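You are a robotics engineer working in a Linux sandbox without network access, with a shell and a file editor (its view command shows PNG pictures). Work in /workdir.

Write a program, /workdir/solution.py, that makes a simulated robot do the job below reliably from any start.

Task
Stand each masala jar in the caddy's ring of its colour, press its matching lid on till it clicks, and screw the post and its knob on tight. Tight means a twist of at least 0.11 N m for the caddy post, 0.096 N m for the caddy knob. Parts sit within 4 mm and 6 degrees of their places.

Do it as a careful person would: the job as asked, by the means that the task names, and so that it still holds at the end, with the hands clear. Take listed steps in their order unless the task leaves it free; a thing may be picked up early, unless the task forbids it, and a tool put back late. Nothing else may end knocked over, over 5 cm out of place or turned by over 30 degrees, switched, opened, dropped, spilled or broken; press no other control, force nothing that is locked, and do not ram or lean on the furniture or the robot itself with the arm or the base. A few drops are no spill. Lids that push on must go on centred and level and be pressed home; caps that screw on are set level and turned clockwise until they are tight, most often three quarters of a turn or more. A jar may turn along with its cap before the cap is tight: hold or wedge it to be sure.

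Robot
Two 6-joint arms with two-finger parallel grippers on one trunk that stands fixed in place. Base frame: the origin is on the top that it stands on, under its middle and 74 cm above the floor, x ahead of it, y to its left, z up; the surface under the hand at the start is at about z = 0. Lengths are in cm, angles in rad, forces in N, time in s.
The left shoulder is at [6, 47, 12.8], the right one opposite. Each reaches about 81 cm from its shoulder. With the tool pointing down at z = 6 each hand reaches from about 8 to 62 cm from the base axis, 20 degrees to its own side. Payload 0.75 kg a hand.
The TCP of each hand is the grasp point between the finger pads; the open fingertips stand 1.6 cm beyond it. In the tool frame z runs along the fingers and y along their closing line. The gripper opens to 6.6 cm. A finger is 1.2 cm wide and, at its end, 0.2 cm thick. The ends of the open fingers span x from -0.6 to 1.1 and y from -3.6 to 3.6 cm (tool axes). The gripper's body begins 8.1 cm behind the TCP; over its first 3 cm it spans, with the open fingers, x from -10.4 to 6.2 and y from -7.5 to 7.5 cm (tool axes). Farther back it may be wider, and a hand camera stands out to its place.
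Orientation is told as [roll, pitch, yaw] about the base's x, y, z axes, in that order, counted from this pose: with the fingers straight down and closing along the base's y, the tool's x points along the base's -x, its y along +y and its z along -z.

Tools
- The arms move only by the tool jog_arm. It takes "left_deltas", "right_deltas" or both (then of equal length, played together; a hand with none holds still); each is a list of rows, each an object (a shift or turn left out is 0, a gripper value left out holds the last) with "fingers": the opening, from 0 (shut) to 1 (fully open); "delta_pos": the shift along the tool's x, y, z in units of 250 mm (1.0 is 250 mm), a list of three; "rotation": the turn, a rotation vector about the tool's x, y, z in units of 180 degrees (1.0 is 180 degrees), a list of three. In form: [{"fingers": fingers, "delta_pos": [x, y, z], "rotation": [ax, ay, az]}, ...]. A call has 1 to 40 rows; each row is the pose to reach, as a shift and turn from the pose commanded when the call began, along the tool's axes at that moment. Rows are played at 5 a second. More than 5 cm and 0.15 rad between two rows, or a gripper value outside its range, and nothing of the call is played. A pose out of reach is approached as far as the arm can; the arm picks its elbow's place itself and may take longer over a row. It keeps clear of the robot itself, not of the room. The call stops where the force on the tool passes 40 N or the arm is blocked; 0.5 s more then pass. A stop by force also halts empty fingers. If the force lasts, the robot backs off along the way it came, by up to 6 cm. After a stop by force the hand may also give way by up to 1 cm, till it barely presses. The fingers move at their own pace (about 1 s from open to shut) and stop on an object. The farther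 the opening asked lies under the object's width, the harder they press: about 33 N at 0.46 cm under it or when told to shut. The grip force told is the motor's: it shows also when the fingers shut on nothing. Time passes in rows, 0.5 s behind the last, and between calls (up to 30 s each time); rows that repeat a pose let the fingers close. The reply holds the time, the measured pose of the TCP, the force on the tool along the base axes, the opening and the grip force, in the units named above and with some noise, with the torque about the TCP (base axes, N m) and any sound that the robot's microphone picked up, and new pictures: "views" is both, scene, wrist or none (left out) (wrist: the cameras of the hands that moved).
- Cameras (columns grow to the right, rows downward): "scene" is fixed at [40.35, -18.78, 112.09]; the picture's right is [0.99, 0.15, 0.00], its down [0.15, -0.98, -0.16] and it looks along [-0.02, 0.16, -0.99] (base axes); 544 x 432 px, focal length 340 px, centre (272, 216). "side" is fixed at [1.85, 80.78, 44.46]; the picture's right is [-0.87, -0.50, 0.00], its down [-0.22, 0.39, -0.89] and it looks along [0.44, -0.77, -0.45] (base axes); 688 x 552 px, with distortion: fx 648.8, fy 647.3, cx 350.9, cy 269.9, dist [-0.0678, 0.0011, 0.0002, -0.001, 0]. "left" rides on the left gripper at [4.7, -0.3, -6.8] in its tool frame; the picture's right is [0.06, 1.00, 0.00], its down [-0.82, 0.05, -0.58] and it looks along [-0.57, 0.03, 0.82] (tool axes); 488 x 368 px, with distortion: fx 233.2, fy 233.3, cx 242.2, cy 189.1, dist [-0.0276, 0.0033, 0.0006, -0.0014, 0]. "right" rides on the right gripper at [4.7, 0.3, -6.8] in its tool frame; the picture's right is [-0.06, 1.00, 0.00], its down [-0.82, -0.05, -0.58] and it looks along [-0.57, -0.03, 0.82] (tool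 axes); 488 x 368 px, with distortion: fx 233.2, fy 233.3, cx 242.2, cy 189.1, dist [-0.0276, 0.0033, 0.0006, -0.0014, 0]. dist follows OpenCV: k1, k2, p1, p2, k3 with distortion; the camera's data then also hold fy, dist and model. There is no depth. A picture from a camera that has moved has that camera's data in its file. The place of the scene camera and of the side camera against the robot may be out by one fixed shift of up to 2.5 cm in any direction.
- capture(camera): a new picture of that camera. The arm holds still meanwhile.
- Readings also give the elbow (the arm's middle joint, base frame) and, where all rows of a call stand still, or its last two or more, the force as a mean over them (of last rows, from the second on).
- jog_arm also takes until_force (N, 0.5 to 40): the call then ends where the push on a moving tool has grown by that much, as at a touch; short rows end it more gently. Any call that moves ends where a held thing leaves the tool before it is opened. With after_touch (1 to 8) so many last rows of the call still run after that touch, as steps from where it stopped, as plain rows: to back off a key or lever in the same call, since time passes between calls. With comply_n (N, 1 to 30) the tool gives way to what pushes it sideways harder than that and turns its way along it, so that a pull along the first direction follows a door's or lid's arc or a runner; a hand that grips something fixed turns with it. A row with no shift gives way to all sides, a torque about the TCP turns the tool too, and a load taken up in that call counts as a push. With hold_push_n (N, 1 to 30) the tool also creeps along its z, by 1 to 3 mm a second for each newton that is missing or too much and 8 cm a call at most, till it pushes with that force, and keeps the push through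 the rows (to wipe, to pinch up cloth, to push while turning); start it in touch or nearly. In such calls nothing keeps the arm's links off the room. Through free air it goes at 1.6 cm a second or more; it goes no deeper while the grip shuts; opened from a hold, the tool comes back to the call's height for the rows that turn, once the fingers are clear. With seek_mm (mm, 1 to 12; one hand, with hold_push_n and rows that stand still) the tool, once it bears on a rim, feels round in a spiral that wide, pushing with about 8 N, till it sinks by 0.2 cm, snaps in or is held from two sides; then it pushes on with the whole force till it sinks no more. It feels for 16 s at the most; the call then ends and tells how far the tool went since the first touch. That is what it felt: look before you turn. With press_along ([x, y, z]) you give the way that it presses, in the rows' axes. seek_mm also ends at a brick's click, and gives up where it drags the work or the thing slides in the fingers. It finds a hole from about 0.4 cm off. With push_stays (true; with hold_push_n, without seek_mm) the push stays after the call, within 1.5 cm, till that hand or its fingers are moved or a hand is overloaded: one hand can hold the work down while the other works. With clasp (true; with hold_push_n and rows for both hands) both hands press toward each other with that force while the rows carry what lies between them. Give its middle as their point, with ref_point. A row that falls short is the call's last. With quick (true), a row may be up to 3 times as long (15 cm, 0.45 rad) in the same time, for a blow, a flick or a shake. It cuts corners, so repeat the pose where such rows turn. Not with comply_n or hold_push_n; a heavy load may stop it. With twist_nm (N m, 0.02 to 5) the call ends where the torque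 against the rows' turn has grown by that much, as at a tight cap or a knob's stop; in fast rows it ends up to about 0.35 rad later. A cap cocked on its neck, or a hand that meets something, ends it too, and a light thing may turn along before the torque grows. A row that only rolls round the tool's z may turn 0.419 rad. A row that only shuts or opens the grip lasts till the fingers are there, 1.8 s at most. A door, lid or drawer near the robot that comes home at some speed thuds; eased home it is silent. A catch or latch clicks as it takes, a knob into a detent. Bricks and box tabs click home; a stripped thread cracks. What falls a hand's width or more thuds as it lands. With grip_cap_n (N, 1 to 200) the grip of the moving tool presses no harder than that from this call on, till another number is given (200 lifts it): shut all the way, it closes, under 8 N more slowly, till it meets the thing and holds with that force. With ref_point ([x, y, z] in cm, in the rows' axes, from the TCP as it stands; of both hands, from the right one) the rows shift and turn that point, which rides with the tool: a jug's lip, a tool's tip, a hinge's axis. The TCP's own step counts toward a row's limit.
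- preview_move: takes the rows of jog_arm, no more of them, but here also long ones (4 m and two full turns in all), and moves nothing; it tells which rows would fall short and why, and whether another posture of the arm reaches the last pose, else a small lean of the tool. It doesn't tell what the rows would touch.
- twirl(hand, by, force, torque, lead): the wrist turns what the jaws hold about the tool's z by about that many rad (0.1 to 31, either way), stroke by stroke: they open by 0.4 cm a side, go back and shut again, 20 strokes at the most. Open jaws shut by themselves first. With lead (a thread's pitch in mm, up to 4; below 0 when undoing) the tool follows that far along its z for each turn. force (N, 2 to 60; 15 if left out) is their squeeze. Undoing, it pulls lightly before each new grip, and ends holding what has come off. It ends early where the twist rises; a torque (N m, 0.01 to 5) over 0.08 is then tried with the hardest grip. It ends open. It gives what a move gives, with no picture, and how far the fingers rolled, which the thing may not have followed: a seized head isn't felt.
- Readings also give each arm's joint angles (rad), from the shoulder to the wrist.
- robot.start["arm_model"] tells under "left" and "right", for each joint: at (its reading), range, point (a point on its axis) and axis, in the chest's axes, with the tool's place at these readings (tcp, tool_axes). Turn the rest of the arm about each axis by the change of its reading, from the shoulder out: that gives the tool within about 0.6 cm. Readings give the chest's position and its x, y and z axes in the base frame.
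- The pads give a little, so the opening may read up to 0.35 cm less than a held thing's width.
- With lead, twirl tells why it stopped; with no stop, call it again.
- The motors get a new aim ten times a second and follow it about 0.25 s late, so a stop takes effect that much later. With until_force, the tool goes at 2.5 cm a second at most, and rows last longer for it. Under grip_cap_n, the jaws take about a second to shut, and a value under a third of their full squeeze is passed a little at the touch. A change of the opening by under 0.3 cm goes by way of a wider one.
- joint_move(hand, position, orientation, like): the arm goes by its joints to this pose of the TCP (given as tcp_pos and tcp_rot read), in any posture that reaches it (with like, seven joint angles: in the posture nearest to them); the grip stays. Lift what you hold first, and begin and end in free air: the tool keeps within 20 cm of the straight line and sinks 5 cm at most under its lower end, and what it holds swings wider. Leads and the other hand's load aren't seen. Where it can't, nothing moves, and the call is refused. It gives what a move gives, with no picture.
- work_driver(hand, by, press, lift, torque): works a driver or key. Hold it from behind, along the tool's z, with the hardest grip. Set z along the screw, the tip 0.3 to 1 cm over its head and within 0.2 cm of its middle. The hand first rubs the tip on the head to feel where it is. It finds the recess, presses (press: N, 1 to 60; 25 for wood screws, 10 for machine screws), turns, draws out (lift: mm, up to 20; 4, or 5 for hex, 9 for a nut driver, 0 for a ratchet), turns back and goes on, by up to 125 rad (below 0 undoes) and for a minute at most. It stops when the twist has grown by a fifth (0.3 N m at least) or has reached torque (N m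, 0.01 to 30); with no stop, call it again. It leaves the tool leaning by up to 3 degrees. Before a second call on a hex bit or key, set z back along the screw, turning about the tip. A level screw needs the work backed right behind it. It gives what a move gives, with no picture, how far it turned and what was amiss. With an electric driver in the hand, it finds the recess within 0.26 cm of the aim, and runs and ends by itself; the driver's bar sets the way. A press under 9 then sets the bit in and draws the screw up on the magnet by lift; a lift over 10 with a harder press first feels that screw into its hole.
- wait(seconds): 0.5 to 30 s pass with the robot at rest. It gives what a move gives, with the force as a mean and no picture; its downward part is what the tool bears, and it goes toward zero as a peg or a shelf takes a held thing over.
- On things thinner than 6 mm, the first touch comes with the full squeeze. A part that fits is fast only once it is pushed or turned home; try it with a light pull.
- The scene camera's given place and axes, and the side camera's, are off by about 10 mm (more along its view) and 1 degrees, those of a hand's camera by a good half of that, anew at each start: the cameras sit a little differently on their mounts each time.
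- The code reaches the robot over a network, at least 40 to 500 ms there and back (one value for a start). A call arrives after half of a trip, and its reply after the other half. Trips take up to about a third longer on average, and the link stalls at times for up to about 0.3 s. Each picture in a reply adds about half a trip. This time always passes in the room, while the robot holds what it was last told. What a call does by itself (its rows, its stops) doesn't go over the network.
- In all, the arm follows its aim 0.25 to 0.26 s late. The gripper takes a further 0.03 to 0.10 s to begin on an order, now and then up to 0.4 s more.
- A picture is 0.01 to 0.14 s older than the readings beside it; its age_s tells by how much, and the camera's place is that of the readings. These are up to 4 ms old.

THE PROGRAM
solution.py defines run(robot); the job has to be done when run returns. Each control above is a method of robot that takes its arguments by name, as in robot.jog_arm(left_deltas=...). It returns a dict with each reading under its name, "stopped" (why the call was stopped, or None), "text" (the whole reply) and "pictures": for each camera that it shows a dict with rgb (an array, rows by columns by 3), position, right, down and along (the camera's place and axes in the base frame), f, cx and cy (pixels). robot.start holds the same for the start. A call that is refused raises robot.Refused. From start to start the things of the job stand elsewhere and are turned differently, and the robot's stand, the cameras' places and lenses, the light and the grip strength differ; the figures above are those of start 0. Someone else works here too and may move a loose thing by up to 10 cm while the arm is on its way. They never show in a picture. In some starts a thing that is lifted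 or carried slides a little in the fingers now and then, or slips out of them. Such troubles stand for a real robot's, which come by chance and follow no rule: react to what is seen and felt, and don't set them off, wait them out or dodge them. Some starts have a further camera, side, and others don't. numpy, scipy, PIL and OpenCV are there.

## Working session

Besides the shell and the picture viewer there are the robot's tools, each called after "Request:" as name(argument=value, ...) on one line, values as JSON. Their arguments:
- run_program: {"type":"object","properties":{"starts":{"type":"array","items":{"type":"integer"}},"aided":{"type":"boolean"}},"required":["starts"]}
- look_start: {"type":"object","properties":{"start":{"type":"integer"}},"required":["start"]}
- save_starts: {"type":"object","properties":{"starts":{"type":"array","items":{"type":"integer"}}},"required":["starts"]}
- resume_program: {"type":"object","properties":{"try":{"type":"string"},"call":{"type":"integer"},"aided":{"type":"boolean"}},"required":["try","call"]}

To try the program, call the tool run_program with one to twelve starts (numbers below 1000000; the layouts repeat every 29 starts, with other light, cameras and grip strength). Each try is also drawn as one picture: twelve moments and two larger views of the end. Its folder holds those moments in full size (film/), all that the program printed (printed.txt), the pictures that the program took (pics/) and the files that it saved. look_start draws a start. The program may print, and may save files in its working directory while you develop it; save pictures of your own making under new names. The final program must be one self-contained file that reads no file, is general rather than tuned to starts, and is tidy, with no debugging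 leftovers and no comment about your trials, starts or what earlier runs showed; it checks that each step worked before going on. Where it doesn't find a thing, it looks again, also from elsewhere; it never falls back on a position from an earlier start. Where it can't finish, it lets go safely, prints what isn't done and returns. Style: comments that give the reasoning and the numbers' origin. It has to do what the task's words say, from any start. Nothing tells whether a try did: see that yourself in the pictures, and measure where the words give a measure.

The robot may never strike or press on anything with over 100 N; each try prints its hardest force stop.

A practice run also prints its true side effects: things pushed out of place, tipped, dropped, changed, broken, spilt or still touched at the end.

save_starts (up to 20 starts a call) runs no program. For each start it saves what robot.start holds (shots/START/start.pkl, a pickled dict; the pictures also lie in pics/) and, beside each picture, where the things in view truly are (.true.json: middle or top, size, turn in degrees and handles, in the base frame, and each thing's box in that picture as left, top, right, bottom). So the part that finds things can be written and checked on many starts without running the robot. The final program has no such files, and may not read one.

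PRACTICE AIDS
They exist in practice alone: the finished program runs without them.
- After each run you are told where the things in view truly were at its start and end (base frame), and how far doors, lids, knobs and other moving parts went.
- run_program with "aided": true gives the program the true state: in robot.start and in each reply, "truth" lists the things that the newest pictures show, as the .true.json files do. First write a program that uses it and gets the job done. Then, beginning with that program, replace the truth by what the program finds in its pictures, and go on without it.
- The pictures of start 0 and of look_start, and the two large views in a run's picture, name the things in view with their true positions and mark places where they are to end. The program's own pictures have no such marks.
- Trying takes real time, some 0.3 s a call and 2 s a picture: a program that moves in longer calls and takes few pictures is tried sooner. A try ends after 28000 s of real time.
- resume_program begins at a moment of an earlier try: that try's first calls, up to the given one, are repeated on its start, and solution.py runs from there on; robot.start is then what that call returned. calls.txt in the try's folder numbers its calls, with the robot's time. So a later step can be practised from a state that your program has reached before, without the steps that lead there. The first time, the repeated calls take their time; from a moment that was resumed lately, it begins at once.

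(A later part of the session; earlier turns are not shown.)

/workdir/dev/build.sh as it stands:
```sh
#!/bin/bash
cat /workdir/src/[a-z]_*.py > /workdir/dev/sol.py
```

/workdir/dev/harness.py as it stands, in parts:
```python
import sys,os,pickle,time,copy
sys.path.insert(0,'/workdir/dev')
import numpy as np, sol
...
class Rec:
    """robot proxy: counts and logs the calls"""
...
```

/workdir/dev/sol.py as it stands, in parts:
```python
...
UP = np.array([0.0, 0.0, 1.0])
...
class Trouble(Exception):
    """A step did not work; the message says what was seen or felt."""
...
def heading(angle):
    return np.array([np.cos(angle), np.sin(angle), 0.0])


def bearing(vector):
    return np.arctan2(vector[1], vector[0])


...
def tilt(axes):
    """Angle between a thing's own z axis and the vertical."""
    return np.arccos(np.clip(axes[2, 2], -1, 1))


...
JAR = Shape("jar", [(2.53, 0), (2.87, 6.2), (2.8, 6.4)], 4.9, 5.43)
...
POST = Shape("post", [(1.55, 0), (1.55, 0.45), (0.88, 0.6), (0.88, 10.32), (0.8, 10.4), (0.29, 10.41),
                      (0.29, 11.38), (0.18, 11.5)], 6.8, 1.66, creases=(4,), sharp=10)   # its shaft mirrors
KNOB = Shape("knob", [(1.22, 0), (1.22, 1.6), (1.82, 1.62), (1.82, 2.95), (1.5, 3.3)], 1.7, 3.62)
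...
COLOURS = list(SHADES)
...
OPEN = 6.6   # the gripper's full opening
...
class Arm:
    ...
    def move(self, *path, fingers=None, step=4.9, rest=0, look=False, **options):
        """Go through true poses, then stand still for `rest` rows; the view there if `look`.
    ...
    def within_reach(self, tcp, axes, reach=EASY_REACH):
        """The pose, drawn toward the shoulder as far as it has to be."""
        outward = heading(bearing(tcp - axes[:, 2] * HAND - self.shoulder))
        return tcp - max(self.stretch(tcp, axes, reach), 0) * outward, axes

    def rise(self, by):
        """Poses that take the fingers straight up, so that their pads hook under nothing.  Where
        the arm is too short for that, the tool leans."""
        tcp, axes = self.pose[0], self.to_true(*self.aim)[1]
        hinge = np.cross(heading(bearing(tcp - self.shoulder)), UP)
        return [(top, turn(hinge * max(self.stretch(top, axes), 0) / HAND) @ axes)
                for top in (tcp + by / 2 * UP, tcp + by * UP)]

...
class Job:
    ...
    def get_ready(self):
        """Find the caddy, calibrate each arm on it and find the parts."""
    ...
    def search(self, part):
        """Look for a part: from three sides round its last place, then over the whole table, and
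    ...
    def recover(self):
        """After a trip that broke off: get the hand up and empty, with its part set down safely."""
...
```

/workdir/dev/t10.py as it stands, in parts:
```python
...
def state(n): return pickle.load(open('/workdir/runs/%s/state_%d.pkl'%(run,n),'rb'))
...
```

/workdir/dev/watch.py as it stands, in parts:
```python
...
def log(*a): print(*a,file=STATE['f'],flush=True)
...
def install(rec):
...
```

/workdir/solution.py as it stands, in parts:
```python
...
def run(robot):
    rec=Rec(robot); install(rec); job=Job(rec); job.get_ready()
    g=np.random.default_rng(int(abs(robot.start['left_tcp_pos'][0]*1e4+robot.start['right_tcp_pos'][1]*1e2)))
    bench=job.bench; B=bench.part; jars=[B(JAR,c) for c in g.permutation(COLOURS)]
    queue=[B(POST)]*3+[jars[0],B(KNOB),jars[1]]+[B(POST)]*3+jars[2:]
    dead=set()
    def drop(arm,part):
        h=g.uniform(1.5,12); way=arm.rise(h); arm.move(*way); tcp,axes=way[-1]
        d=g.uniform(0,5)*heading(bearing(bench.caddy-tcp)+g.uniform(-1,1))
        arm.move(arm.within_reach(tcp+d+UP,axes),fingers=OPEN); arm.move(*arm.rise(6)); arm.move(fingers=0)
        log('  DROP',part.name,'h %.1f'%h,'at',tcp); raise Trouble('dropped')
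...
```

```bash
cd /workdir; cat src/g_job.py
```

```text
# ---------------------------------------------------------------- looking for things

# Poses from which an arm's camera covers its half of the table: bearing from the shoulder (toward
# the middle), distance, height, turn and lean of the tool.  The elbow stays clear of the walls.
OVERVIEW = [(1.2, 38, 30, -1.2, -0.4), (0.2, 43, 30, -1.6, -0.4), (0.3, 29, 30, -2, -0.4), (0.2, 28, 30, 0, -0.2),
            (0.2, 47, 26, 0, 0), (0, 38, 30, 1.2, -0.4), (-0.2, 28, 30, 2, -0.4), (0.8, 33, 30, 1.6, -0.4)]

# What a way may begin and end with: a rise to get over things, a draw toward the shoulder to get round the card.
RISES, DRAWS = (0, 2, 4, 6, 9, 13, 19), (0, 7, 16)

# For each shape: the height of its seat above what it is mounted on (caddy, jar, caddy, post),
# how far above the seat it first touches, the height of its foot when carried over the caddy
# (at least 1 cm more than SAG above what stands there), and the shape that takes it.
SEATS = {JAR: (1.2, 1.6, 11.2, RING), LID: (5.9, 0.5, 13.7, JAR),
         POST: (1.79, 1.3, 14.3, HUB), KNOB: (10.5, 1.05, 16.9, POST)}
THREADS = {POST: 0.33, KNOB: 0.57}   # how far they sink while they are turned, at 1 mm a turn
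TIGHT = 0.24   # N m: twice what the task asks, as the reading is in doubt by 0.05 and more


class Job:
    def __init__(self, robot):
        self.robot, self.bench = robot, None
        self.arms = [Arm(robot, side) for side in SHOULDER]

    def get_ready(self):
        """Find the caddy, calibrate each arm on it and find the parts."""
        _, place, axes = max((search_caddy(View(self.robot.start["pictures"][camera]), np.array([36, 0, 0]), 21)
                              for camera in ("left", "right", "scene")), key=lambda found: found[0])
        self.arms[1].swing(*self.parking(self.arms[1]))
        for count, arm in enumerate(self.arms * 3):
            place, axes = self.calibrate(arm, place, axes)
            arm.swing(*self.parking(arm))
            arm.parked = True
            if count > 0 and self.align():
                break
        else:
            raise Trouble("the two arms do not agree on where the caddy is")
        self.bench = Bench(self.arms[0].caddy[0])
        finds = []
        for nudge in (0, 1):   # a part that is not known for sure could be knocked over
            left, right = (self.overview(arm, nudge) for arm in self.arms)
            self.bench.wall = find_wall(left + right, self.bench.middle) - 0.5
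            finds += self.finds(self.arms[0], left) + self.finds(self.arms[1], right)
            if self.allot(finds, self.bench.parts) > 0.5:
                break

    def align(self):
        """An arm alone cannot tell the offset of its first joint.  The caddy lies where the two
        arms' distances meet; they must then agree on its turn, or it was moved meanwhile."""
        left, right = (apart(arm.caddy[0], arm.shoulder) for arm in self.arms)
        x, y, _ = SHOULDER["left"]
        across = (right ** 2 - left ** 2) / (4 * y)
        place = np.array([x + np.sqrt(max(left ** 2 - (y - across) ** 2, 0)), across, 0])
        offsets = [bearing(place - arm.shoulder) - bearing(arm.caddy[0] - arm.shoulder) for arm in self.arms]
        turns = [about_z(offset) @ arm.caddy[1] for offset, arm in zip(offsets, self.arms)]
        if np.abs(offsets).max() > 0.1 or abs(bearing(turns[0].T @ turns[1][:, 0])) > 0.03:
            return False
        for arm, offset, axes in zip(self.arms, offsets, turns):
            arm.offsets[0] += offset
            arm.caddy = place + arm.caddy[0] * UP, axes
        return True

    @staticmethod
    def calibrate(arm, place, axes):
        """Calibrate an arm; if that fails, look for the caddy anew, from elsewhere each time."""
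        for twist in (0.4, -0.4, None):
            try:
                arm.calibrate(place, axes)
                return arm.caddy
            except Trouble as trouble:
                if twist is None:
                    raise
                print(f"Looking for the caddy again: {trouble}.")
            arm.offsets, arm.mount = np.zeros(6), arm.given_mount
            yaw = bearing([36, 0, 0] - arm.shoulder)
            view = arm.swing(arm.shoulder * [1, 1, 0] + 42 * heading(yaw) + 28 * UP, tool_axes(yaw + twist, 0.2),
                             look=True)
            _, place, axes = search_caddy(view, np.array([36, 0, 0]), 24)

    def overview(self, arm, nudge=0.0):
        """Views that cover this arm's half of the table."""
        self.use(arm)
        inward, views = -np.sign(arm.shoulder[1]), []
        for direction, distance, height, twist, lean in OVERVIEW:
            yaw = inward * (direction + 0.2 * nudge)
            pose = arm.within_reach(arm.shoulder * [1, 1, 0] + (distance + 5 * nudge) * heading(yaw) + height * UP,
                                    tool_axes(yaw + inward * twist, lean))
            views.append(arm.swing(*pose, look=True) if views else self.travel(arm, *pose, fingers=OPEN, look=True))
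        return views

    def half(self, arm):
        """Two corners of the layer in which things lie on this arm's half of the table."""
        inward = -np.sign(arm.shoulder[1])
        sides = sorted([8 * inward, self.bench.middle[1] - 63 * inward])
        return np.array([3, sides[0], 0.5]), np.array([self.bench.wall, sides[1], 4])

    def finds(self, arm, views):
        """What stands on this arm's half of the table: score, shape, place and colour misses."""
        views = [view.without(self.mounted(arm)) for view in views]
        return [(score, shape, place, colour_misses(views, arm.white, shape, place))
                for score, shape, place in scan(views, list(SEATS), *self.half(arm))
                if score > 0.4 and self.bench.is_table(place)]

    def allot(self, finds, parts):
        """Share out the finds among the parts by shape and colour, each find once; returns the
        weakest score among the parts."""
        finds = [find for find in finds if not any(
            other[0] > find[0] + 0.06 * (other[1] is not find[1]) and apart(other[2], find[2]) < 3 for other in finds)]
        costs = np.full((len(parts), len(finds) + len(parts)), -0.3)   # a part may also stay unfound
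        for i, part in enumerate(parts):
            for j, (score, shape, place, misses) in enumerate(finds):
                miss = misses[COLOURS.index(part.colour)] if part.colour else 0
                fits = shape is part.shape and part.is_like(misses)
                stayed = part.place is not None and apart(part.place, place) < 2
                costs[i, j] = 0.5 * miss - score - 0.2 * stayed + 0.12 * part.blanks_at(place) if fits else 1
        shares = [(parts[i], finds[j]) for i, j in zip(*linear_sum_assignment(costs)) if j < len(finds)]
        for part, (_, _, place, _) in shares:
            part.place, part.axes = place, LEVEL
        return min(find[0] for _, find in shares) if len(shares) == len(parts) > 0 else 0

    def locate(self, arm, views, part, low, high):
        """Find a part that may have fallen, also onto other things; tells whether it shows."""
        shape, hidden = part.shape, self.hiding(self.mounted(arm)[1:])
        guesses = rummage(views, shape, part.colour, low, high, self.bench.could_rest)
        fits = [fit_outline(views, shape.outline, *guess, [0.3, 0.3, 0.3, 0.1, 0.1, 0.1], hidden=hidden)
                for guess in [*guesses, (self.goal_of(arm, part), LEVEL)]]
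        for fit in sorted(fits, key=lambda fit: -fit.support * fit.count * 0.8 ** part.blanks_at(fit.place)):
            if (fit.support > 0.55 + 0.1 * part.blanks_at(fit.place)
                    and fit.count > 25 * shape.radius + 6 * shape.height
                    and self.bench.could_rest(shape, fit.place, fit.axes[:, 2])
                    and part.is_like(colour_misses(views, arm.white, shape, fit.place, fit.axes))):
                part.place, part.axes = fit.place, tipped(fit.axes[:, 2]) if tilt(fit.axes) > 0.1 else LEVEL
                part.fast = shape in THREADS and np.linalg.norm(fit.place - self.goal_of(arm, part)) < 0.8
                return True
        return False

    def search(self, part):
        """Look for a part: from three sides round its last place, then over the whole table, and
        if need be a second time from other poses."""
        last = self.bench.middle if part.place is None else part.place * [1, 1, 0]
        arms = sorted(self.arms, key=lambda arm: apart(arm.shoulder, last))
        part.lost = part.fast = False
        self.use(arms[0])
        views = [self.look_over(arms[0], last, attempt, fingers=OPEN) for attempt in range(3)]
        part.place = None
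        if self.locate(arms[0], views, part, last - [13, 13, 0], last + 13):
            return
        for nudge, arm in itertools.product((0, 1), arms):
            views = self.overview(arm, nudge)
            self.allot(self.finds(arm, views), [p for p in self.bench.parts if p.seat is None and (
                p.place is None or p.stands and p.place[1] * arm.shoulder[1] > 0)])
            if part.place is not None or self.locate(arm, views, part, *self.half(arm)):
                return
        raise Trouble(f"the {part.name} is not to be seen")

    def spot(self, arm, part, view):
        """Measure a part in a close view.  One that stands on the table may have been moved by 13 cm."""
        if part.fast:
            guesses = [self.goal_of(arm, part) + 0.2 * UP] * self.measure_caddy(arm, view)
        elif part.stands:
            others = [p.place for p in self.bench.parts if p is not part and p.place is not None]
            guesses = [place for score, _, place in scan([view], [part.shape], part.place - 13, part.place + 13)[:6]
                       if score > 0.35 and self.bench.is_table(place) and all(apart(place, p) > 2.5 for p in others)]
            guesses = sorted([*guesses, part.place], key=lambda place: apart(place, part.place) > 1.5)
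        else:
            guesses = [part.place]
        for place in guesses:
            fit = self.refit(arm, part, view, place, 0.5)
            # In the card's shadow, only half of the black knob's outline shows.
            if (fit.support > (0.38 if part.shape is KNOB else 0.5) and fit.count > 25
                    and part.is_like(colour_misses([view], arm.white, part.shape, fit.place, fit.axes))):
                part.place, part.axes = fit.place, tipped(fit.axes[:, 2])
                return True
        return False

    def refit(self, arm, part, view, place, doubt):
        """Fit a part to a view, near a place."""
        swing = 0 if part.stands or part.fast else 0.05
        return fit_outline([view], part.shape.outline, place, part.axes, [doubt, doubt, doubt / 2, swing, swing, swing],
                           (8, 6, 5, 4, 3, 2, 2), None if part.stands else self.hiding(self.mounted(arm)[1:]))

    def mounted(self, arm, caddy=None):
        """Shape, place and axes of the caddy's pieces and all that stands in it, as this arm measures them."""
        place, axes = caddy or arm.caddy
        pieces = [(PLATE, np.zeros(3)), (HUB, PLATE.height * UP)] + [(RING, ring + PLATE.height * UP) for ring in RINGS]
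        pieces += [(part.shape, part.seat) for part in self.bench.parts if part.seat is not None]
        return [(shape, place + axes @ seat, axes) for shape, seat in pieces]

    @staticmethod
    def hiding(things):
        """A test of which points some things hide from an eye."""
        def hidden(eye, points):
            covered = np.zeros(len(points), bool)
            for shape, place, axes in things:
                covered |= shape.blocks(axes.T @ (eye - place), (points - place) @ axes, 0.1)
            return covered
        return hidden

    def fit_caddy(self, arm, view, place, axes, in_front):
        """Fit the caddy, with all that is mounted in it, to a view."""
        things, outline = self.mounted(arm, (place, axes)), []
        for own in things:
            points, tangents = own[0].outline(axes.T @ (view.eye - own[1]), 0.4)
            points = own[1] + points @ axes.T
            shown = ~self.hiding([thing for thing in [*things[1:], *in_front] if thing is not own])(view.eye, points)
            outline.append(np.hstack([(points[shown] - place) @ axes, tangents[shown]]))
        outline = np.hsplit(np.vstack(outline), 2)
        return fit_outline([view], lambda eye: outline, place, axes, [0.4, 0.4, 0.2, 0, 0, 0.03], WIDE)

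    def measure_caddy(self, arm, view, in_front=()):
        """Find the caddy in a view, where it was or within 12 cm of there; tells whether it shows."""
        tops = [RING_TOP if self.bench.part(JAR, colour).seat is None else SEATS[JAR][0] + JAR.height
                for colour in COLOURS]
        if arm.load:
            in_front = [(arm.load.shape, view.tcp + view.tool @ arm.foot, view.tool @ arm.load_axes)]
        behind = view.without(in_front)
        maps = colour_maps(behind)
        for moved, k in itertools.product((False, True), range(7)):
            if k == 0:
                place, axes = search_caddy(behind, arm.caddy[0], 12, tops)[1:] if moved else arm.caddy
            # Beyond 5 mm the edges lie outside the search windows, so six places round it are tried too.
            fit = self.fit_caddy(arm, view, place + 0.7 * (k > 0) * heading(k * np.pi / 3), axes, in_front)
            # Its outline is the same every 45 degrees, so the colours have to agree as well.
            colours = ring_score(view, maps, np.tile(fit.place, (8, 1)),
                                 turn(np.arange(8)[:, None] * np.pi / 4 * UP) @ fit.axes, tops)
            if fit.support > 0.45 and fit.count > 30 and colours[0] > 0.6 * colours.max():
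                self.caddy_at(arm, fit.place, fit.axes)
                return True
        return False

    def caddy_at(self, arm, place, axes):
        """Note the caddy's pose.  The other arm keeps its own measure unless the caddy was moved."""
        for other in self.arms:
            if other is arm or apart(other.caddy[0], place) > 0.8 or abs(bearing(other.caddy[1].T @ axes[:, 0])) > 0.04:
                other.caddy = place, axes
        self.bench.caddy = place
        for part in self.bench.parts:
            if part.seat is not None:
                part.place = place + axes @ part.seat

    def look_over(self, arm, place, attempt, **options):
        """A view of a place from well above it; each attempt looks from another side."""
        yaw = bearing(place - arm.shoulder) + (0, 0.9, -0.9)[attempt % 3]
        return self.travel(arm, *self.roomy(arm, place * [1, 1, 0] - 5 * heading(yaw) + 25 * UP, tool_axes(yaw)),
                           look=True, **options)

    def find_caddy(self, arm):
        if not any(self.measure_caddy(arm, self.look_over(arm, arm.caddy[0], attempt)) for attempt in range(3)):
            raise Trouble("the caddy is not to be seen")

    def measure_load(self, arm, view, first=False):
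        """See how the part sits in the fingers now.  It may have slid or swung between the pads,
< truncated lines 255-500 >
...  raise Trouble("the caddy has been moved")
        return shows

    def seating_axes(self, arm, axes, goal):
        """The tool axes for seating the held part.  They are not the planned ones if it has swung."""
        axes = self.righted(arm, axes)
        if arm.stretch(goal + 2 * UP - axes @ arm.foot, axes, FULL_REACH) > 0:
            raise Trouble(f"the {arm.load.name} cannot reach its seat as it is held")
        return axes

    def bring_over(self, arm, axes):
        """Carry the held part to just above its seat; returns the seat's place and the tool's axes."""
        part = arm.load
        _, entry, carried, _ = SEATS[part.shape]
        view = self.travel(arm, *self.vantage(arm, axes), look=True)
        load = self.measure_load(arm, view, first=True)
        if not self.follow_caddy(arm, view):
            self.find_caddy(arm)
            raise Trouble("the caddy did not show where it was")
        # Jars have 2 mm of play in their rings, so what takes the part is measured by itself.
        (shape, place, _), others = self.base_of(arm, part)
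        fit = fit_outline([view], shape.outline, place, LEVEL, [0.2, 0.2, 0.03, 0, 0, 0],
                          (8, 6, 4, 3, 2, 2), self.hiding([*others, load]))
        goal = self.goal_of(arm, part) + (fit.place - place) * [1, 1, 0] * (fit.support > 0.45)
        seat, axes = arm.caddy[1].T @ (goal - arm.caddy[0]), self.seating_axes(arm, axes, goal)
        arm.move(*(arm.within_reach(goal * [1, 1, 0] + height * UP - axes @ arm.foot, axes)
                   for height in np.linspace(carried, goal[2] + entry + SAG + 0.3, 4)[[0, 0, 1, 2, 3]]))
        for _ in range(3):   # once more if the part has slid on the way down
            foot, view = arm.foot, arm.steer(arm.foot, goal + (entry + 1.1) * UP, axes, look=True)
            self.measure_load(arm, view)
            # The calibration shifts by some millimetres with the posture; the caddy shows by how much.
            if self.follow_caddy(arm, view):
                goal = arm.caddy[0] + arm.caddy[1] @ seat
            axes = self.seating_axes(arm, axes, goal)
            if part.fast or np.linalg.norm(arm.foot - foot) < 0.3:   # a sagging arm can click a lid on early
                break
        arm.steer(arm.foot, goal + (entry + 0.4) * UP, axes)
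        if arm.centre(arm.foot, goal, axes, 0.06 if part.shape in THREADS else 0.1) > 0.5 and not part.fast:
            raise Trouble(f"the {part.name} does not get over its seat")
        return goal, axes

    @staticmethod
    def bear_down(arm, over, axes, floor, push=5):
        """Lower the held part in steps of about 4 N till it bears the push, or has passed the floor.
        Each step mends the sideways drift of the one before."""
        for _ in range(7):
            if arm.push < push and arm.at(arm.foot)[2] > floor:
                arm.steer(arm.foot, np.r_[over[:2], arm.at(arm.foot)[2] - 0.5], axes)

    def stand_jar(self, arm, goal, axes):
        """Lower the jar into its ring; if it meets the rim, lift it and try 1.5 mm to each side."""
        for k in range(5):
            over = goal + 0.15 * (k > 0) * heading(bearing(arm.shoulder - goal) + k * np.pi / 2)
            if k:
                arm.steer(arm.foot, over + (SEATS[JAR][1] + 0.4) * UP, axes)
            self.bear_down(arm, over, axes, goal[2] + 0.15, 7)
            if arm.at(arm.foot)[2] < goal[2] + 0.5:
                return
        raise Trouble(f"the {arm.load.name} rests on its ring's rim")

    def press_lid(self, arm, goal, axes):
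        """Press in steps of 2 to 4 N till the click is heard, which takes up to 20 N."""
        arm.steer(arm.foot, goal + 0.15 * UP, axes)
        over = goal + 0.1 * heading(bearing(arm.shoulder - goal))   # each step bends the arm outward by 1 mm
        for _ in range(14):
            if arm.push < 26:
                arm.steer(arm.foot, np.r_[over[:2], arm.at(arm.foot)[2] - 0.5], axes)
        if not arm.load.fast:
            raise Trouble(f"the {arm.load.name} did not click")

    def find_thread(self, arm, goal, axes):
        """Lower the part onto its stud.  The hole is found within 1 mm only; a part that rests on
        the stud's tip slides in when it is turned to and fro under a light push."""
        sunk = goal[2] + (SEATS[arm.load.shape][1] + THREADS[arm.load.shape]) / 2   # between tip and thread
        for k in range(18):
            over = goal + 0.06 * np.sqrt(k) * heading(2.4 * k)   # a sunflower spiral, out to 2.5 mm
            arm.centre(arm.foot, over, axes, 0.06, 1)
            self.bear_down(arm, over, axes, sunk)
            if arm.at(arm.foot)[2] < sunk:
                self.bear_down(arm, arm.at(arm.foot), axes, goal[2] - 0.3)
                # It may just have slid in the fingers, and would fall over when they open.
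                _, foot, _ = self.measure_load(arm, arm.move(look=True))
                if foot[2] < sunk and apart(foot, goal) < 0.4 and arm.push > 2:
                    arm.load.fast = True
                    return axes
                break
            axes = about_z(-arm.roll(arm.foot, axes, 0.5 if k % 2 else -0.5)) @ axes
        raise Trouble(f"the {arm.load.name} did not find its stud")

    @staticmethod
    def turn_room(arm, point, axes, sense):
        """How far the hand can roll about a point of its frame, clockwise (1) or back (-1)."""
        aim, aim_axes = arm.to_true(*arm.aim)
        pivot, sag, angle = aim + aim_axes @ point, aim_axes @ axes.T, 0.0
        while angle < 5:
            turned = sag @ about_z(-sense * (angle + 0.1)) @ axes
            pose = pivot - turned @ point, turned
            if arm.stretch(*pose) > 0.2 or sense * inverse(arm.side, *pose)[5] > 2.5:
                break
            angle += 0.1
        return angle

    @staticmethod
    def draw_in(arm, axes):
        """A leaning wrist drags the caddy about with every stroke.  If an upright one cannot reach
        the held part, rather slide the caddy nearer once; a centimetre or two will do."""
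        foot = arm.at(arm.foot)
        short = arm.stretch(*grip_pose(arm.load.shape, foot + 0.4 * UP, FINGERS_DOWN))
        if short > 0:
            arm.centre(arm.foot, foot - (short + 0.5) * heading(bearing(foot - arm.shoulder)), axes, 0.2)

    def regrip(self, arm, goal):
        """Open, roll back, see where the part stands and grip it again, with the wrist upright."""
        part, shape, point = arm.load, arm.load.shape, pinch_point(arm.load.shape)
        part.place = arm.at(arm.foot)
        part.place[2] = goal[2] + np.clip(part.place[2] - goal[2], 0.1, THREADS[shape] - 0.1)
        arm.move(fingers=gape(shape.width))
        arm.load, axes = None, tool_axes(bearing(arm.pose[1][:, 1]) - np.pi / 2)
        pinch = (shape.pinch + 0.4) * UP   # the freed hand sags, and its pads must not miss the knob's head
        axes = about_z(-arm.roll(point, axes, -self.turn_room(arm, point, axes, -1),
                                 (arm.at(point) - part.place - pinch)[2])) @ axes
        fit = fit_close(arm.steer(point, part.place + pinch, axes, look=True), shape, part.place)
        if fit.support < 0.25:
            raise Trouble(f"the {part.name} does not stand on its stud")
        if fit.support > 0.4:
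            part.place = fit.place
        self.caddy_at(arm, np.r_[part.place[:2], arm.caddy[0][2]], arm.caddy[1])   # turning drags it a little
        for _ in range(4):
            if abs(arm.at(point) - part.place - pinch)[2] > 0.5 or tilt(-arm.pose[1]) > 0.02:
                arm.steer(point, part.place + pinch, axes)
        arm.centre(point, part.place, axes, 0.08, 3)
        self.grip(arm, part)
        return axes

    def tighten(self, arm, axes):
        """Creep on to the thread's end; returns whether the part is tight, and the tool's axes.

        Over the last half radian the thread's drag grows to 0.17 N m.  At its end the twist jumps
        by 0.25 N m a step, and near 0.45 N m the caddy would turn along although it is pushed down.
        """
        self.bear_down(arm, arm.at(arm.foot), axes, arm.at(arm.foot)[2] - 0.4)
        twists = []
        while len(twists) < 6 or len(twists) < 20 and np.median(twists[-3:]) > 0.05:
            axes = about_z(-arm.roll(arm.foot, axes, 0.03, rest=3)) @ axes
            twists.append(arm.twist)
            if arm.twist > TIGHT:
                return True, axes
        # The pads may slip first.  On the thin post a weak grip slips early; the knob's twist then
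        # finishes it, as that passes through the post's thread as well.
        return sorted(twists)[-4] > (0.09 if arm.load.shape is POST else 0.18), axes

    def screw(self, arm, goal, axes):
        """Turn the part stroke by stroke till its thread begins to drag, then tighten it."""
        part, turned = arm.load, 0
        while turned < 2 * np.pi * THREADS[part.shape] / 0.1 + 25:
            # A hand that pulled up would lighten the caddy, which would then turn along unfelt.
            self.bear_down(arm, arm.at(arm.foot), axes, arm.at(arm.foot)[2] - 0.4, 3.5)
            room = self.turn_room(arm, arm.foot, axes, 1)
            angle = arm.roll(arm.foot, axes, room, room / (2 * np.pi) * 0.1, twist_nm=0.09)   # 1 mm of pitch
            drags, turned = angle < room or arm.twist > 0.07, turned + max(angle, 2)
            self.draw_in(arm, about_z(-angle) @ axes)
            axes = self.regrip(arm, goal)
            if drags:
                tight, axes = self.tighten(arm, axes)
                if tight:
                    return
        raise Trouble(f"the {part.name} turns without getting tight")

    def check_seat(self, arm, part, view):
        """Measure the part against the caddy, and count it as mounted if it sits as the task asks."""
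        for attempt in range(3):
            self.measure_caddy(arm, view, [(part.shape, part.place, LEVEL)])
            others = [thing for thing in self.mounted(arm) if thing[0] is RING or apart(thing[1], part.place) > 3]
            fit = fit_outline([view], part.shape.outline, part.place, LEVEL, [0.2, 0.2, 0.2, 0.05, 0.05, 0],
                              (8, 6, 5, 4, 3, 2, 2), self.hiding(others))
            seat = arm.caddy[1].T @ (fit.place - arm.caddy[0])
            miss = seat - self.seat_of(part)
            if fit.support > 0.4 and np.linalg.norm(miss) < 0.4 and tilt(fit.axes) < np.radians(5):
                part.seat = seat - miss[2] * UP   # its height is better known from what it rests on
                return
            if attempt < 2:
                yaw = bearing(part.place - arm.shoulder) + (0.6, -0.6)[attempt]
                pose = look_pose(part.shape, part.place + 2 * UP, tool_axes(yaw, 0.25))
                view = self.travel(arm, *self.roomy(arm, *pose), fingers=OPEN, look=True)
        raise Trouble(f"the {part.name} seems to sit {np.linalg.norm(miss):.1f} cm and "
                      f"{np.degrees(tilt(fit.axes)):.0f} degrees off")

    # ------------------------------------------------------------ the whole job

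    def trip(self, part):
        """Take a part to its seat, or to where the next trip can take it from."""
        if part.place is None or part.lost:
            self.search(part)
        arm, lean, pick_yaw, end_yaw, rest = self.plan(part)
        self.use(arm)
        arm.errand, arm.lean, planned = part, lean, tool_axes(end_yaw, lean)
        if self.pick(arm, part, tool_axes(pick_yaw, lean)):
            if rest is None or part.fast:
                self.mount(arm, part, planned)
            else:
                self.put_down(arm, *rest, planned)
        arm.errand = None

    def mount(self, arm, part, planned):
        if not part.fast:
            goal, axes = self.bring_over(arm, planned)
            if part.shape in THREADS:
                self.screw(arm, goal, self.find_thread(arm, goal, axes))
            else:
                (self.stand_jar if part.shape is JAR else self.press_lid)(arm, goal, axes)
        elif part.shape in THREADS:
            self.screw(arm, self.goal_of(arm, part), planned)
        self.check_seat(arm, part, self.let_go(arm))

    def recover(self):
        """After a trip that broke off: get the hand up and empty, with its part set down safely."""
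        for arm in self.arms:
            if not (part := arm.errand):
                continue
            arm.move()
            if arm.holds and not part.fast:
                arm.move(*arm.rise(np.clip(SEATS[part.shape][2] - arm.at(arm.foot)[2], 0, 3)))   # off its seat
                k = np.abs(LEANS - arm.lean).argmin()
                _, yaws, rest = min((self.waiting(arm, part, stance) for stance in (
                    STANCES[:1] if abs(arm.lean) <= 1 else STANCES[1:])), key=lambda wait: wait[0][k])
                self.put_down(arm, *rest, tool_axes(yaws[k], arm.lean))
            else:
                if part.fast:
                    part.place, part.axes = self.goal_of(arm, part), LEVEL
                elif arm.load:
                    part.place, part.lost = arm.at(arm.foot), True
                arm.load = None
                arm.move(fingers=gape(arm.opening))
                arm.move(*arm.rise(np.clip(22 - arm.pose[0][2], 0, 7)))
            arm.errand = None

    def assemble(self):
        order, base = self.order(), self.bench.base
        while due := [part for part in order if part.seat is None and part.trips < 16 and part.troubles < 8
                      and (not base(part) or base(part).seat is not None)]:
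            # A part that keeps giving trouble waits till the others of its kind are out of its way.
            part = min(due, key=lambda part: (list(SEATS).index(part.shape), part.troubles // 3))
            part.trips += 1
            try:
                self.recover()
                self.trip(part)
            except Trouble as trouble:
                part.troubles += 1
                print(f"Trying again: {trouble}.")

    def order(self):
        """Jars, lids, post, knob.  The rings that are hardest to reach come first, while a
        leaning hand still has room."""
        place, axes = self.arms[0].caddy
        colours = sorted(COLOURS, key=lambda colour: -min(
            apart(place + axes @ RINGS[COLOURS.index(colour)], shoulder) for shoulder in SHOULDER.values()))
        return ([self.bench.part(shape, colour) for shape in (JAR, LID) for colour in colours]
                + [self.bench.part(POST), self.bench.part(KNOB)])


def run(robot):
    job = Job(robot)
    for step in (job.get_ready, job.assemble, job.recover, job.park):
        try:
            step()
        except Trouble as trouble:
            print(f"Giving up: {trouble}.")
            if step == job.get_ready:
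                print("Not done: all of the job.")
                return
    left = [part.name for part in job.bench.parts if part.seat is None]
    print(f"Not done: {', '.join(left)}." if left else "Done: jars, lids, post and knob are in place.")
```

```bash
cd /workdir; sed -n 250,505p src/g_job.py
```

```text
        if not any(self.measure_caddy(arm, self.look_over(arm, arm.caddy[0], attempt)) for attempt in range(3)):
            raise Trouble("the caddy is not to be seen")

    def measure_load(self, arm, view, first=False):
        """See how the part sits in the fingers now.  It may have slid or swung between the pads,
        but it stays midway between them and square to them."""
        shape = arm.load.shape
        if not arm.holds:
            raise Trouble(f"the {arm.load.name} is not in the fingers, which read {arm.opening} cm")
        own, hidden = arm.own_view(), self.hiding(self.mounted(arm)[1:])
        pinch = shape.pinch * UP   # the fit runs in the tool frame, about the pinched point

        def fit(outline, start, slid, swung, slack, windows=WIDE):
            def centred(eye):
                points, tangents = outline(eye + pinch)
                return points - pinch, tangents

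            return fit_outline([own], centred, start.place - slid * view.tool[2], about_y(swung) @ start.axes,
                               [slack[0], 0.02, slack[1], slack[2] / 5, slack[2], 0], windows,
                               lambda eye, points: hidden(view.eye, view.tcp + points @ view.tool.T))

        last = Fit(arm.foot + arm.load_axes @ pinch, arm.load_axes)
        slides = sorted(np.arange(-1, shape.height - shape.pinch + 0.3, 0.5), key=abs)
        margin = 0 if first else 0.1   # of support: a pose that was measured is not given up lightly
        if shape in THREADS:
            # The knob's round outline shows no swing; the post's foot does, but not over the hub's rim.
            best = max((fit(shape.sharp_outline, last, slid, 0, (0.07 if first else 0.02, 0.3, 0)) for slid in slides),
                       key=lambda found: found.support - margin * (np.linalg.norm(found.place - last.place) > 0.3))
            if first and shape is POST:
                best = max((fit(shape.outline, best, 0, swung, (0.1, 0.1, 0.05), WIDE[3:]) for swung in (0, -0.1, 0.1)),
                           key=lambda found: found.support)
        else:
            best = fit(shape.outline, last, 0, 0, (0.01, 0.01, 0.003), (2, 2))
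            needed = best.support + margin
            for swung, slid in itertools.product((0, -0.15, 0.15), slides):
                if best.support < 0.75 or first and swung == slid == 0:
                    moved = fit(shape.outline, last, slid, swung, (0.3, 0.3, 0.1))
                    if moved.support > max(needed, best.support):
                        best = moved
        if best.support < 0.4:
            raise Trouble(f"the {arm.load.name} does not show in the fingers as it should")
        arm.foot, arm.load_axes = best.place - best.axes @ pinch, best.axes
        return shape, view.tcp + view.tool @ arm.foot, view.tool @ arm.load_axes

    # ------------------------------------------------------------ moving

    @staticmethod
    def parking(arm):
        return arm.shoulder * [1, 1, 0] + [30, 0, 23], tool_axes(0)

    def use(self, arm):
        """Get the other arm out of this one's way (both, for None)."""
        for other in self.arms:
            if other is not arm and not other.parked:
                self.travel(other, *self.parking(other))
            other.parked = other is not arm

    def park(self):
        self.use(None)

    def roomy(self, arm, tcp, axes):
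        """The pose nearest to this one that is within reach and has 2 cm of room."""
        poses = [arm.within_reach(tcp + shift, axes)
                 for shift in np.mgrid[-9:10:3, -9:10:3, 0:7:3].reshape(3, -1).T]
        room = self.bench.arm_room(arm, poses, OPEN, None)
        return poses[np.argmax(np.minimum(room, 2) - [0.05 * np.linalg.norm(pose[0] - tcp) for pose in poses])]

    def travel(self, arm, tcp, axes, **options):
        """Go up, across and down, by the least detour that leaves 2 cm of room."""
        if arm.adrift:
            arm.anchor()
        ends = [arm.to_true(*arm.aim), (tcp, axes)]

        def corner(end, rise, draw=0):
            top, axes = arm.within_reach(end[0] + rise * UP, end[1]) if rise else end
            draw = np.clip(apart(top, arm.shoulder) - 32, 0, draw)   # nearer, the wrist runs out of bend
            return top - draw * heading(bearing(top - arm.shoulder)), axes

        best = (np.inf,)
        for detour in sorted(itertools.product(RISES, RISES, DRAWS, DRAWS), key=sum):
            if best[0] <= 0.03 * sum(detour):
                break
            first, last = map(corner, ends, detour)
            corners = [first, *(corner(*way) for way in zip(ends, detour, detour[2:]) if way[2]), last]
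            # The arm follows late and cuts corners, so it stays a row longer in each.
            route = [pose for a, b in zip(corners, corners[1:]) for pose in [a, *arm.arc(a, b)]]
            # 2.5 cm of doubt cover the gaps between rows and the places known only roughly.
            lack = np.maximum(2 - self.bench.arm_room(arm, route, OPEN, arm.load, 2.5, arm.load_points()), 0)
            best = min(best, (np.linalg.norm(lack) + 0.03 * sum(detour), detour, route), key=lambda way: way[0])
        _, detour, route = best
        up, down = ([corner(end, rise / 2)] if rise > 5 else [] for end, rise in zip(ends, detour))
        return arm.move(*up, route[0], *route, route[-1], *down, (tcp, axes), **options)

    @staticmethod
    def righted(arm, axes, up=UP):
        """The tool axes nearest to these in which the held part's axis points along `up`."""
        return turn(np.cross(axes @ arm.load_axes[:, 2], up)) @ axes

    # ------------------------------------------------------------ picking up and putting down

    def seat_of(self, part):
        """Where the part's foot belongs, in the caddy's frame."""
        base = self.bench.base(part)
        below = base.seat if base else RINGS[COLOURS.index(part.colour)] if part.colour else np.zeros(3)
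        return below + SEATS[part.shape][0] * UP

    def goal_of(self, arm, part):
        return arm.caddy[0] + arm.caddy[1] @ self.seat_of(part)

    def seat_grips(self, arm, part):
        goal = self.goal_of(arm, part)
        if part.shape not in THREADS:
            costs, yaws = grips(self.bench, arm, part, goal, SEATS[part.shape][2] - 3 - goal[2])
            return costs + 100 * (np.abs(LEANS) > 0.6), yaws
        costs, yaws = grips(self.bench, arm, part, goal, 3)   # the spare reach is needed for rolling
        return costs + 40 * np.abs(LEANS), yaws   # a leaning wrist is bad at screwing

    def waiting(self, arm, part, stance):
        """The grips for a part that waits with these axes, and its pose there."""
        spot = self.bench.free_spot(part, stance)
        return *grips(self.bench, arm, part, spot, 6, stance), (spot, stance)

    def plan(self, part):
        """The arm, lean and two yaws for the part's next trip, and the pose in which it waits if it
        has to change hands or grip on the way.  A part keeps its lean from one end of a trip to the other."""
        ends = {arm: [(*self.seat_grips(arm, part), None)] for arm in self.arms}
        if part.fast:   # it only has to be gripped again where it is
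            arm = min(ends, key=lambda arm: ends[arm][0][0].min())
            costs, yaws, _ = ends[arm][0]
            return arm, LEANS[costs.argmin()], yaws[costs.argmin()], yaws[costs.argmin()], None
        for stance in STANCES[:1] if part.stands else STANCES:
            waits = {arm: self.waiting(arm, part, stance) for arm in self.arms}
            onward = min((waits[arm][0] + end[0]).min() for arm in self.arms for end in ends[arm])
            onward += 2 if stance is LEVEL else 14   # laying it down again is the last resort
            for arm, (costs, yaws, rest) in waits.items():
                ends[arm].append((costs + onward, yaws, rest))
        plans = []
        for arm in self.arms:
            pick_costs, pick_yaws = grips(self.bench, arm, part, part.place, 6, part.axes)
            for costs, yaws, rest in ends[arm]:
                k = (pick_costs + costs).argmin()
                plans.append((pick_costs[k] + costs[k], arm, LEANS[k], pick_yaws[k], yaws[k], rest))
        best = min(plans, key=lambda plan: plan[0])
        if best[0] > (30 if part.stands else 55):
            part.lost = True   # perhaps it was seen wrongly
            raise Trouble(f"no hand can get at the {part.name} and its seat")
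        return best[1:]

    def pick(self, arm, part, hold):
        """Grip a part; hold is the tool's axes against it.  Returns False if it is not as planned for."""
        shape, planned, point = part.shape, part.place, pinch_point(part.shape)
        tcp, axes = look_pose(shape, part.place, part.axes @ hold, part.axes)
        view = self.travel(arm, *arm.within_reach(tcp, axes), fingers=OPEN, look=True)
        if not self.spot(arm, part, view):
            view = self.travel(arm, *self.roomy(arm, tcp - 13 * axes[:, 2], axes), look=True)
            if not self.spot(arm, part, view):
                part.miss(planned)
            return False
        if apart(part.place, planned) > 3:
            return False
        axes, over = part.axes @ hold, headroom(shape, part.axes)
        arm.move(arm.within_reach(*grip_pose(shape, part.place + (over + 1.5) * UP, axes, part.axes)),
                 fingers=gape(shape.width))
        fit = self.refit(arm, part, arm.steer(point, part.pinch + over * UP, axes, look=True), part.place, 0.2)
        if fit.support < 0.33:
            return False
        part.place, part.axes = fit.place, tipped(fit.axes[:, 2])
        arm.centre(point, part.pinch, axes, 0.3)
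        arm.steer(point, part.pinch + 0.6 * UP, axes)
        for step in range(2):
            if arm.push < 12 and (step == 0 or arm.at(point)[2] > part.pinch[2] + 0.2):   # 12 N: it bears on something
                arm.steer(point, part.pinch, axes)
        if arm.at(point)[2] > part.pinch[2] + (2.5 if shape is POST else 0.6):   # the post's shaft is long
            part.barred.append(axes)
            raise Trouble(f"the fingers do not get down to the {part.name}")
        arm.centre(point, part.pinch, axes, 0.15, 2)
        self.grip(arm, part)
        near = ARM_BASE + 1.5 + shape.radius - apart(part.place, arm.shoulder)
        if near > 0:   # a part that rubs up along the arm's base would jam
            tcp, axes = arm.to_true(*arm.aim)
            arm.move((tcp + 1.2 * UP + near * heading(bearing(part.place - arm.shoulder)), axes))
        return True

    @staticmethod
    def grip(arm, part):
        arm.move(fingers=0)
        if abs(arm.opening - part.shape.width) > 0.4:
            part.miss(part.place)
            raise Trouble(f"the fingers shut to {arm.opening} cm, which is not the {part.name}'s width")
        tcp, axes = arm.pose
        arm.load, arm.foot = part, axes.T @ (part.place - tcp) * [1, 0, 1]
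        arm.load_axes, part.axes = axes.T @ part.axes, LEVEL

    def let_go(self, arm):
        """Open, draw the fingers clear of the part and look at it."""
        part, shape = arm.load, arm.load.shape
        part.place = arm.at(arm.foot)
        threaded = shape in THREADS   # their height shows best from between the fingers
        close = arm.move(fingers=gape(shape.width), look=threaded)
        arm.load = None
        _, (tcp, axes) = way = arm.rise(shape.height - shape.pinch + 2.5)
        return arm.move(*way, arm.within_reach(tcp - 4 * axes[:, 2], axes), look=not threaded) or close

    def put_down(self, arm, spot, stance, hold):
        """Set the held part down on the table; hold is the tool's axes against it."""
        part, axes = arm.load, stance @ hold
        view = self.travel(arm, spot + 3 * UP - axes @ arm.foot, axes, look=True)
        try:
            self.measure_load(arm, view, first=True)
        except Trouble:   # a part that shows badly is set down as it was gripped
            if not arm.holds:
                raise
        axes = self.righted(arm, axes, stance[:, 2])
        for gap in (1.0, 0.2, -0.15):
            arm.steer(arm.foot, np.r_[arm.at(arm.foot)[:2], spot[2] + gap], axes)
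        part.axes = stance
        self.spot(arm, part, self.let_go(arm))

    # ------------------------------------------------------------ mounting

    def base_of(self, arm, part):
        """The mounted thing that takes the part, and all the others that may hide it."""
        shape, things = SEATS[part.shape][3], self.mounted(arm)[1:]
        base = min((thing for thing in things if thing[0] is shape), key=lambda t: apart(t[1], self.goal_of(arm, part)))
        return base, [thing for thing in things if thing is not base]

    def vantage(self, arm, axes):
        """Where to stop with the load so that the camera sees most of what takes it, and from close by."""
        (shape, place, _), others = self.base_of(arm, arm.load)
        over = place * [1, 1, 0] + SEATS[arm.load.shape][2] * UP - axes @ arm.foot
        poses = [arm.within_reach(over + shift, axes) for shift in np.mgrid[-8:9:2, -8:9:2, 0:1].reshape(3, -1).T]
        rooms = self.bench.arm_room(arm, poses, arm.opening, arm.load, 0, arm.load_points())
        own, scores = arm.own_view(), []
        for (tcp, _), room in zip(poses, rooms):
            eye = tcp + axes @ arm.mount[0]
            points = shape.outline(eye - place, 0.5)[0]
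            points = place + points[points[:, 2] > 0.7 * min(shape.height, 9) - 1.5]   # its upper part counts
            load = arm.load.shape, tcp + axes @ arm.foot, axes @ arm.load_axes
            shown = sample(own.clear, own.project((points - tcp) @ axes)) > 0.5
            shown &= ~self.hiding([load, *others])(eye, points)
            scores.append(shown.mean() - 0.02 * apart(tcp, over) - 0.02 * apart(eye, place) - max(1.5 - room, 0))
        for _ in range(arm.load.troubles):   # a new attempt looks from elsewhere
            taken = poses[np.argmax(scores)][0]
            scores = [score - 0.3 * (apart(tcp, taken) < 5) for score, (tcp, _) in zip(scores, poses)]
        return poses[np.argmax(scores)]

    def follow_caddy(self, arm, view):
        """Measure the caddy round the held part.  The trip's plan holds for small changes only."""
        planned, shows = self.goal_of(arm, arm.load), self.measure_caddy(arm, view)
        if apart(self.goal_of(arm, arm.load), planned) > 2.5:
            raise Trouble("the caddy has been moved")
        return shows

    def seating_axes(self, arm, axes, goal):
        """The tool axes for seating the held part.  They are not the planned ones if it has swung."""
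        axes = self.righted(arm, axes)
```

```bash
cd /workdir; cat > dev/drop_test.py <<'EOF'
import sys; sys.path.insert(0,'/workdir/dev')
from watch import *
PUT=sol.Job.__dict__.get('_put') or sol.Job.put_down
def run(robot):
    rec=Rec(robot); install(rec)
    if '_put' not in sol.Job.__dict__: sol.Job._put=sol.Job.put_down
    put=sol.Job._put
    sol.Job.put_down=put
    job=Job(rec); job.get_ready()
    g=np.random.default_rng(int(abs(robot.start['left_tcp_pos'][0]*1e4+robot.start['right_tcp_pos'][1]*1e2)))
    bench=job.bench; B=bench.part; jars=[B(JAR,c) for c in g.permutation(COLOURS)]
    queue=[B(POST)]*3+[jars[0],B(KNOB),jars[1]]+[B(POST)]*3+jars[2:]
    dead=set(); state={'phase':0}
    def drop(arm,part):
        h=g.uniform(1.5,12); way=arm.rise(h); arm.move(*way); tcp,axes=way[-1]
        d=g.uniform(0,5)*heading(bearing(bench.caddy-tcp)+g.uniform(-1,1))
        arm.move(arm.within_reach(tcp+d+UP,axes),fingers=OPEN); arm.move(*arm.rise(6)); arm.move(fingers=0)
        log('  DROP',part.name,'h %.1f'%h,'at',tcp); raise Trouble('dropped')
    def mount(self,arm,p,planned): drop(arm,p)
    def put_down(self,arm,*a):
        if state['phase']==0: drop(arm,arm.load)
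        put(self,arm,*a)
    sol.Job.mount=mount; sol.Job.put_down=put_down
    for part in queue:
        if rec.n>280: break
        if part in dead: continue
        state['phase']=0; n0=rec.n; msgs=[]; lying=[]; ok=False
        for trip in range(12):
            try:
                job.recover()
                if state['phase']:
                    if part.lost or part.place is None: job.search(part); lying.append('%.0f@%s'%(np.degrees(tilt(part.axes)),np.round(part.place)))
                    if part.stands: ok=True; break
                job.trip(part); msgs.append('trip')
            except Trouble as e:
                if str(e)=='dropped': state['phase']+=1; msgs=[]
                else: msgs.append(str(e))
                if sum(m!='trip' for m in msgs)>=3: break
        print(part.name,'OK' if ok else 'FAILED','calls',n0,rec.n,lying,msgs,flush=True)
        if not ok: dead.add(part)
    state['phase']=1; job.recover()
EOF
sed -i '/^PUT=/d' dev/drop_test.py; bash dev/build.sh; cp dev/drop_test.py solution.py; python3 -c "import solution"; cat dev/harness.py | head -60; ls runs/061_start301; grep -n "pickle" -r dev/*.py | head
```

```text
import sys,os,pickle,time,copy
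sys.path.insert(0,'/workdir/dev')
import numpy as np, sol
np.set_printoptions(precision=2,suppress=True,linewidth=200)
class Rec:
    """robot proxy: counts and logs the calls"""
    def __init__(s,robot,n=0):
        s._r=robot; s.start=robot.start; s.Refused=robot.Refused; s.n=n; s.tag=''; s.f=None; s.tx=open('replies.txt','w'); s.dump('start',{},robot.start); s.truth=robot.start.get('truth')
    def dump(s,name,kw,r):
        e=dict(r); e.update(call=name,kw=kw,tag=s.tag,n=s.n)
        if s.f is None or s.f.tell()>30e6: s.f=open('log%04d.pkl'%s.n,'wb')
        pickle.dump(e,s.f); s.f.flush()
        k={a:(len(b) if a.endswith('deltas') else b) for a,b in kw.items()}
        h='left' if 'left_deltas' in kw or kw.get('hand')=='left' else 'right'
        extra=[l for l in r['text'].split('\n') if not l.startswith(('left_','right_','chest','t:','left joints','right joints'))] if name!='start' else []
        s.tx.write('%d t=%s %s %s %s | %s %s F%s T%s w%s g%s | %s\n'%(s.n,r.get('t'),s.tag,name,k,r.get(h+'_tcp_pos'),r.get(h+'_tcp_rot'),r.get(h+'_force'),r.get(h+'_ft_torque'),r.get(h+'_width'),r.get(h+'_grip_force'),' / '.join(extra))); s.tx.flush()
    def __getattr__(s,name):
        if name.startswith('__'): raise AttributeError(name)
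        f=getattr(s._r,name)
        def call(**kw):
            s.n+=1; r=f(**kw); s.dump(name,kw,r); s.truth=r.get('truth') or s.truth; return r
        return call
    def __reduce__(s): return (str,('robot',))
def checkpoint(rec,state,name=''):
    pickle.dump(state,open('state_%d.pkl'%rec.n,'wb')); print('checkpoint',rec.n,name,flush=True)
def restore(robot,run,n):
    return Rec(robot,n),pickle.load(open('/workdir/runs/%s/state_%d.pkl'%(run,n),'rb'))
def load(run):
    import glob; out=[]
    for name in sorted(glob.glob('/workdir/runs/%s/log*.pkl'%run)):
        f=open(name,'rb')
        while True:
            try: out.append(pickle.load(f))
            except Exception: break
    return out
calls.txt
detail.txt
film
film.png
log0000.pkl
pics
printed.txt
replies.txt
solution.py
state_30.pkl
dev/cal1.py:26:    log=pickle.load(open(run+'/log.pkl','rb')); t=[t for t in log[0]['truth'] if 'caddy' in t['name']][0]; c=t['centre']; yaw=np.radians(t['yaw']+90)
dev/cal1.py:42:    pickle.dump([(h,{k:v for k,v in e.items() if k!='pictures'},c0.R,c0.p,cam.R,cam.p,np.median(abs(r[-1]))) for h,e,c0,cam,obs,*r in V],open(run+'/cal.pkl','wb'))
dev/cal2.py:11:  V=pickle.load(open(run+'/cal.pkl','rb'))
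dev/cal3.py:6:    log=pickle.load(open(run+'/log.pkl','rb')); t=[t for t in log[0]['truth'] if 'caddy' in t['name']][0]; c=t['centre']; yaw=np.radians(t['yaw']+90)
dev/cal3.py:33:    pickle.dump((x[:3],out),open('tmp/cal3.pkl','wb'))
dev/cal4.py:7:    pickle.dump(D,open('tmp/D.pkl','wb'))
dev/cal4.py:8:D=pickle.load(open('tmp/D.pkl','rb'))
dev/cover.py:3:st=pickle.load(open('/workdir/shots/0/start.pkl','rb'))
dev/cover2.py:4:st=pickle.load(open('/workdir/shots/0/start.pkl','rb'))
dev/cover3.py:4:st=pickle.load(open('/workdir/shots/0/start.pkl','rb'))
```

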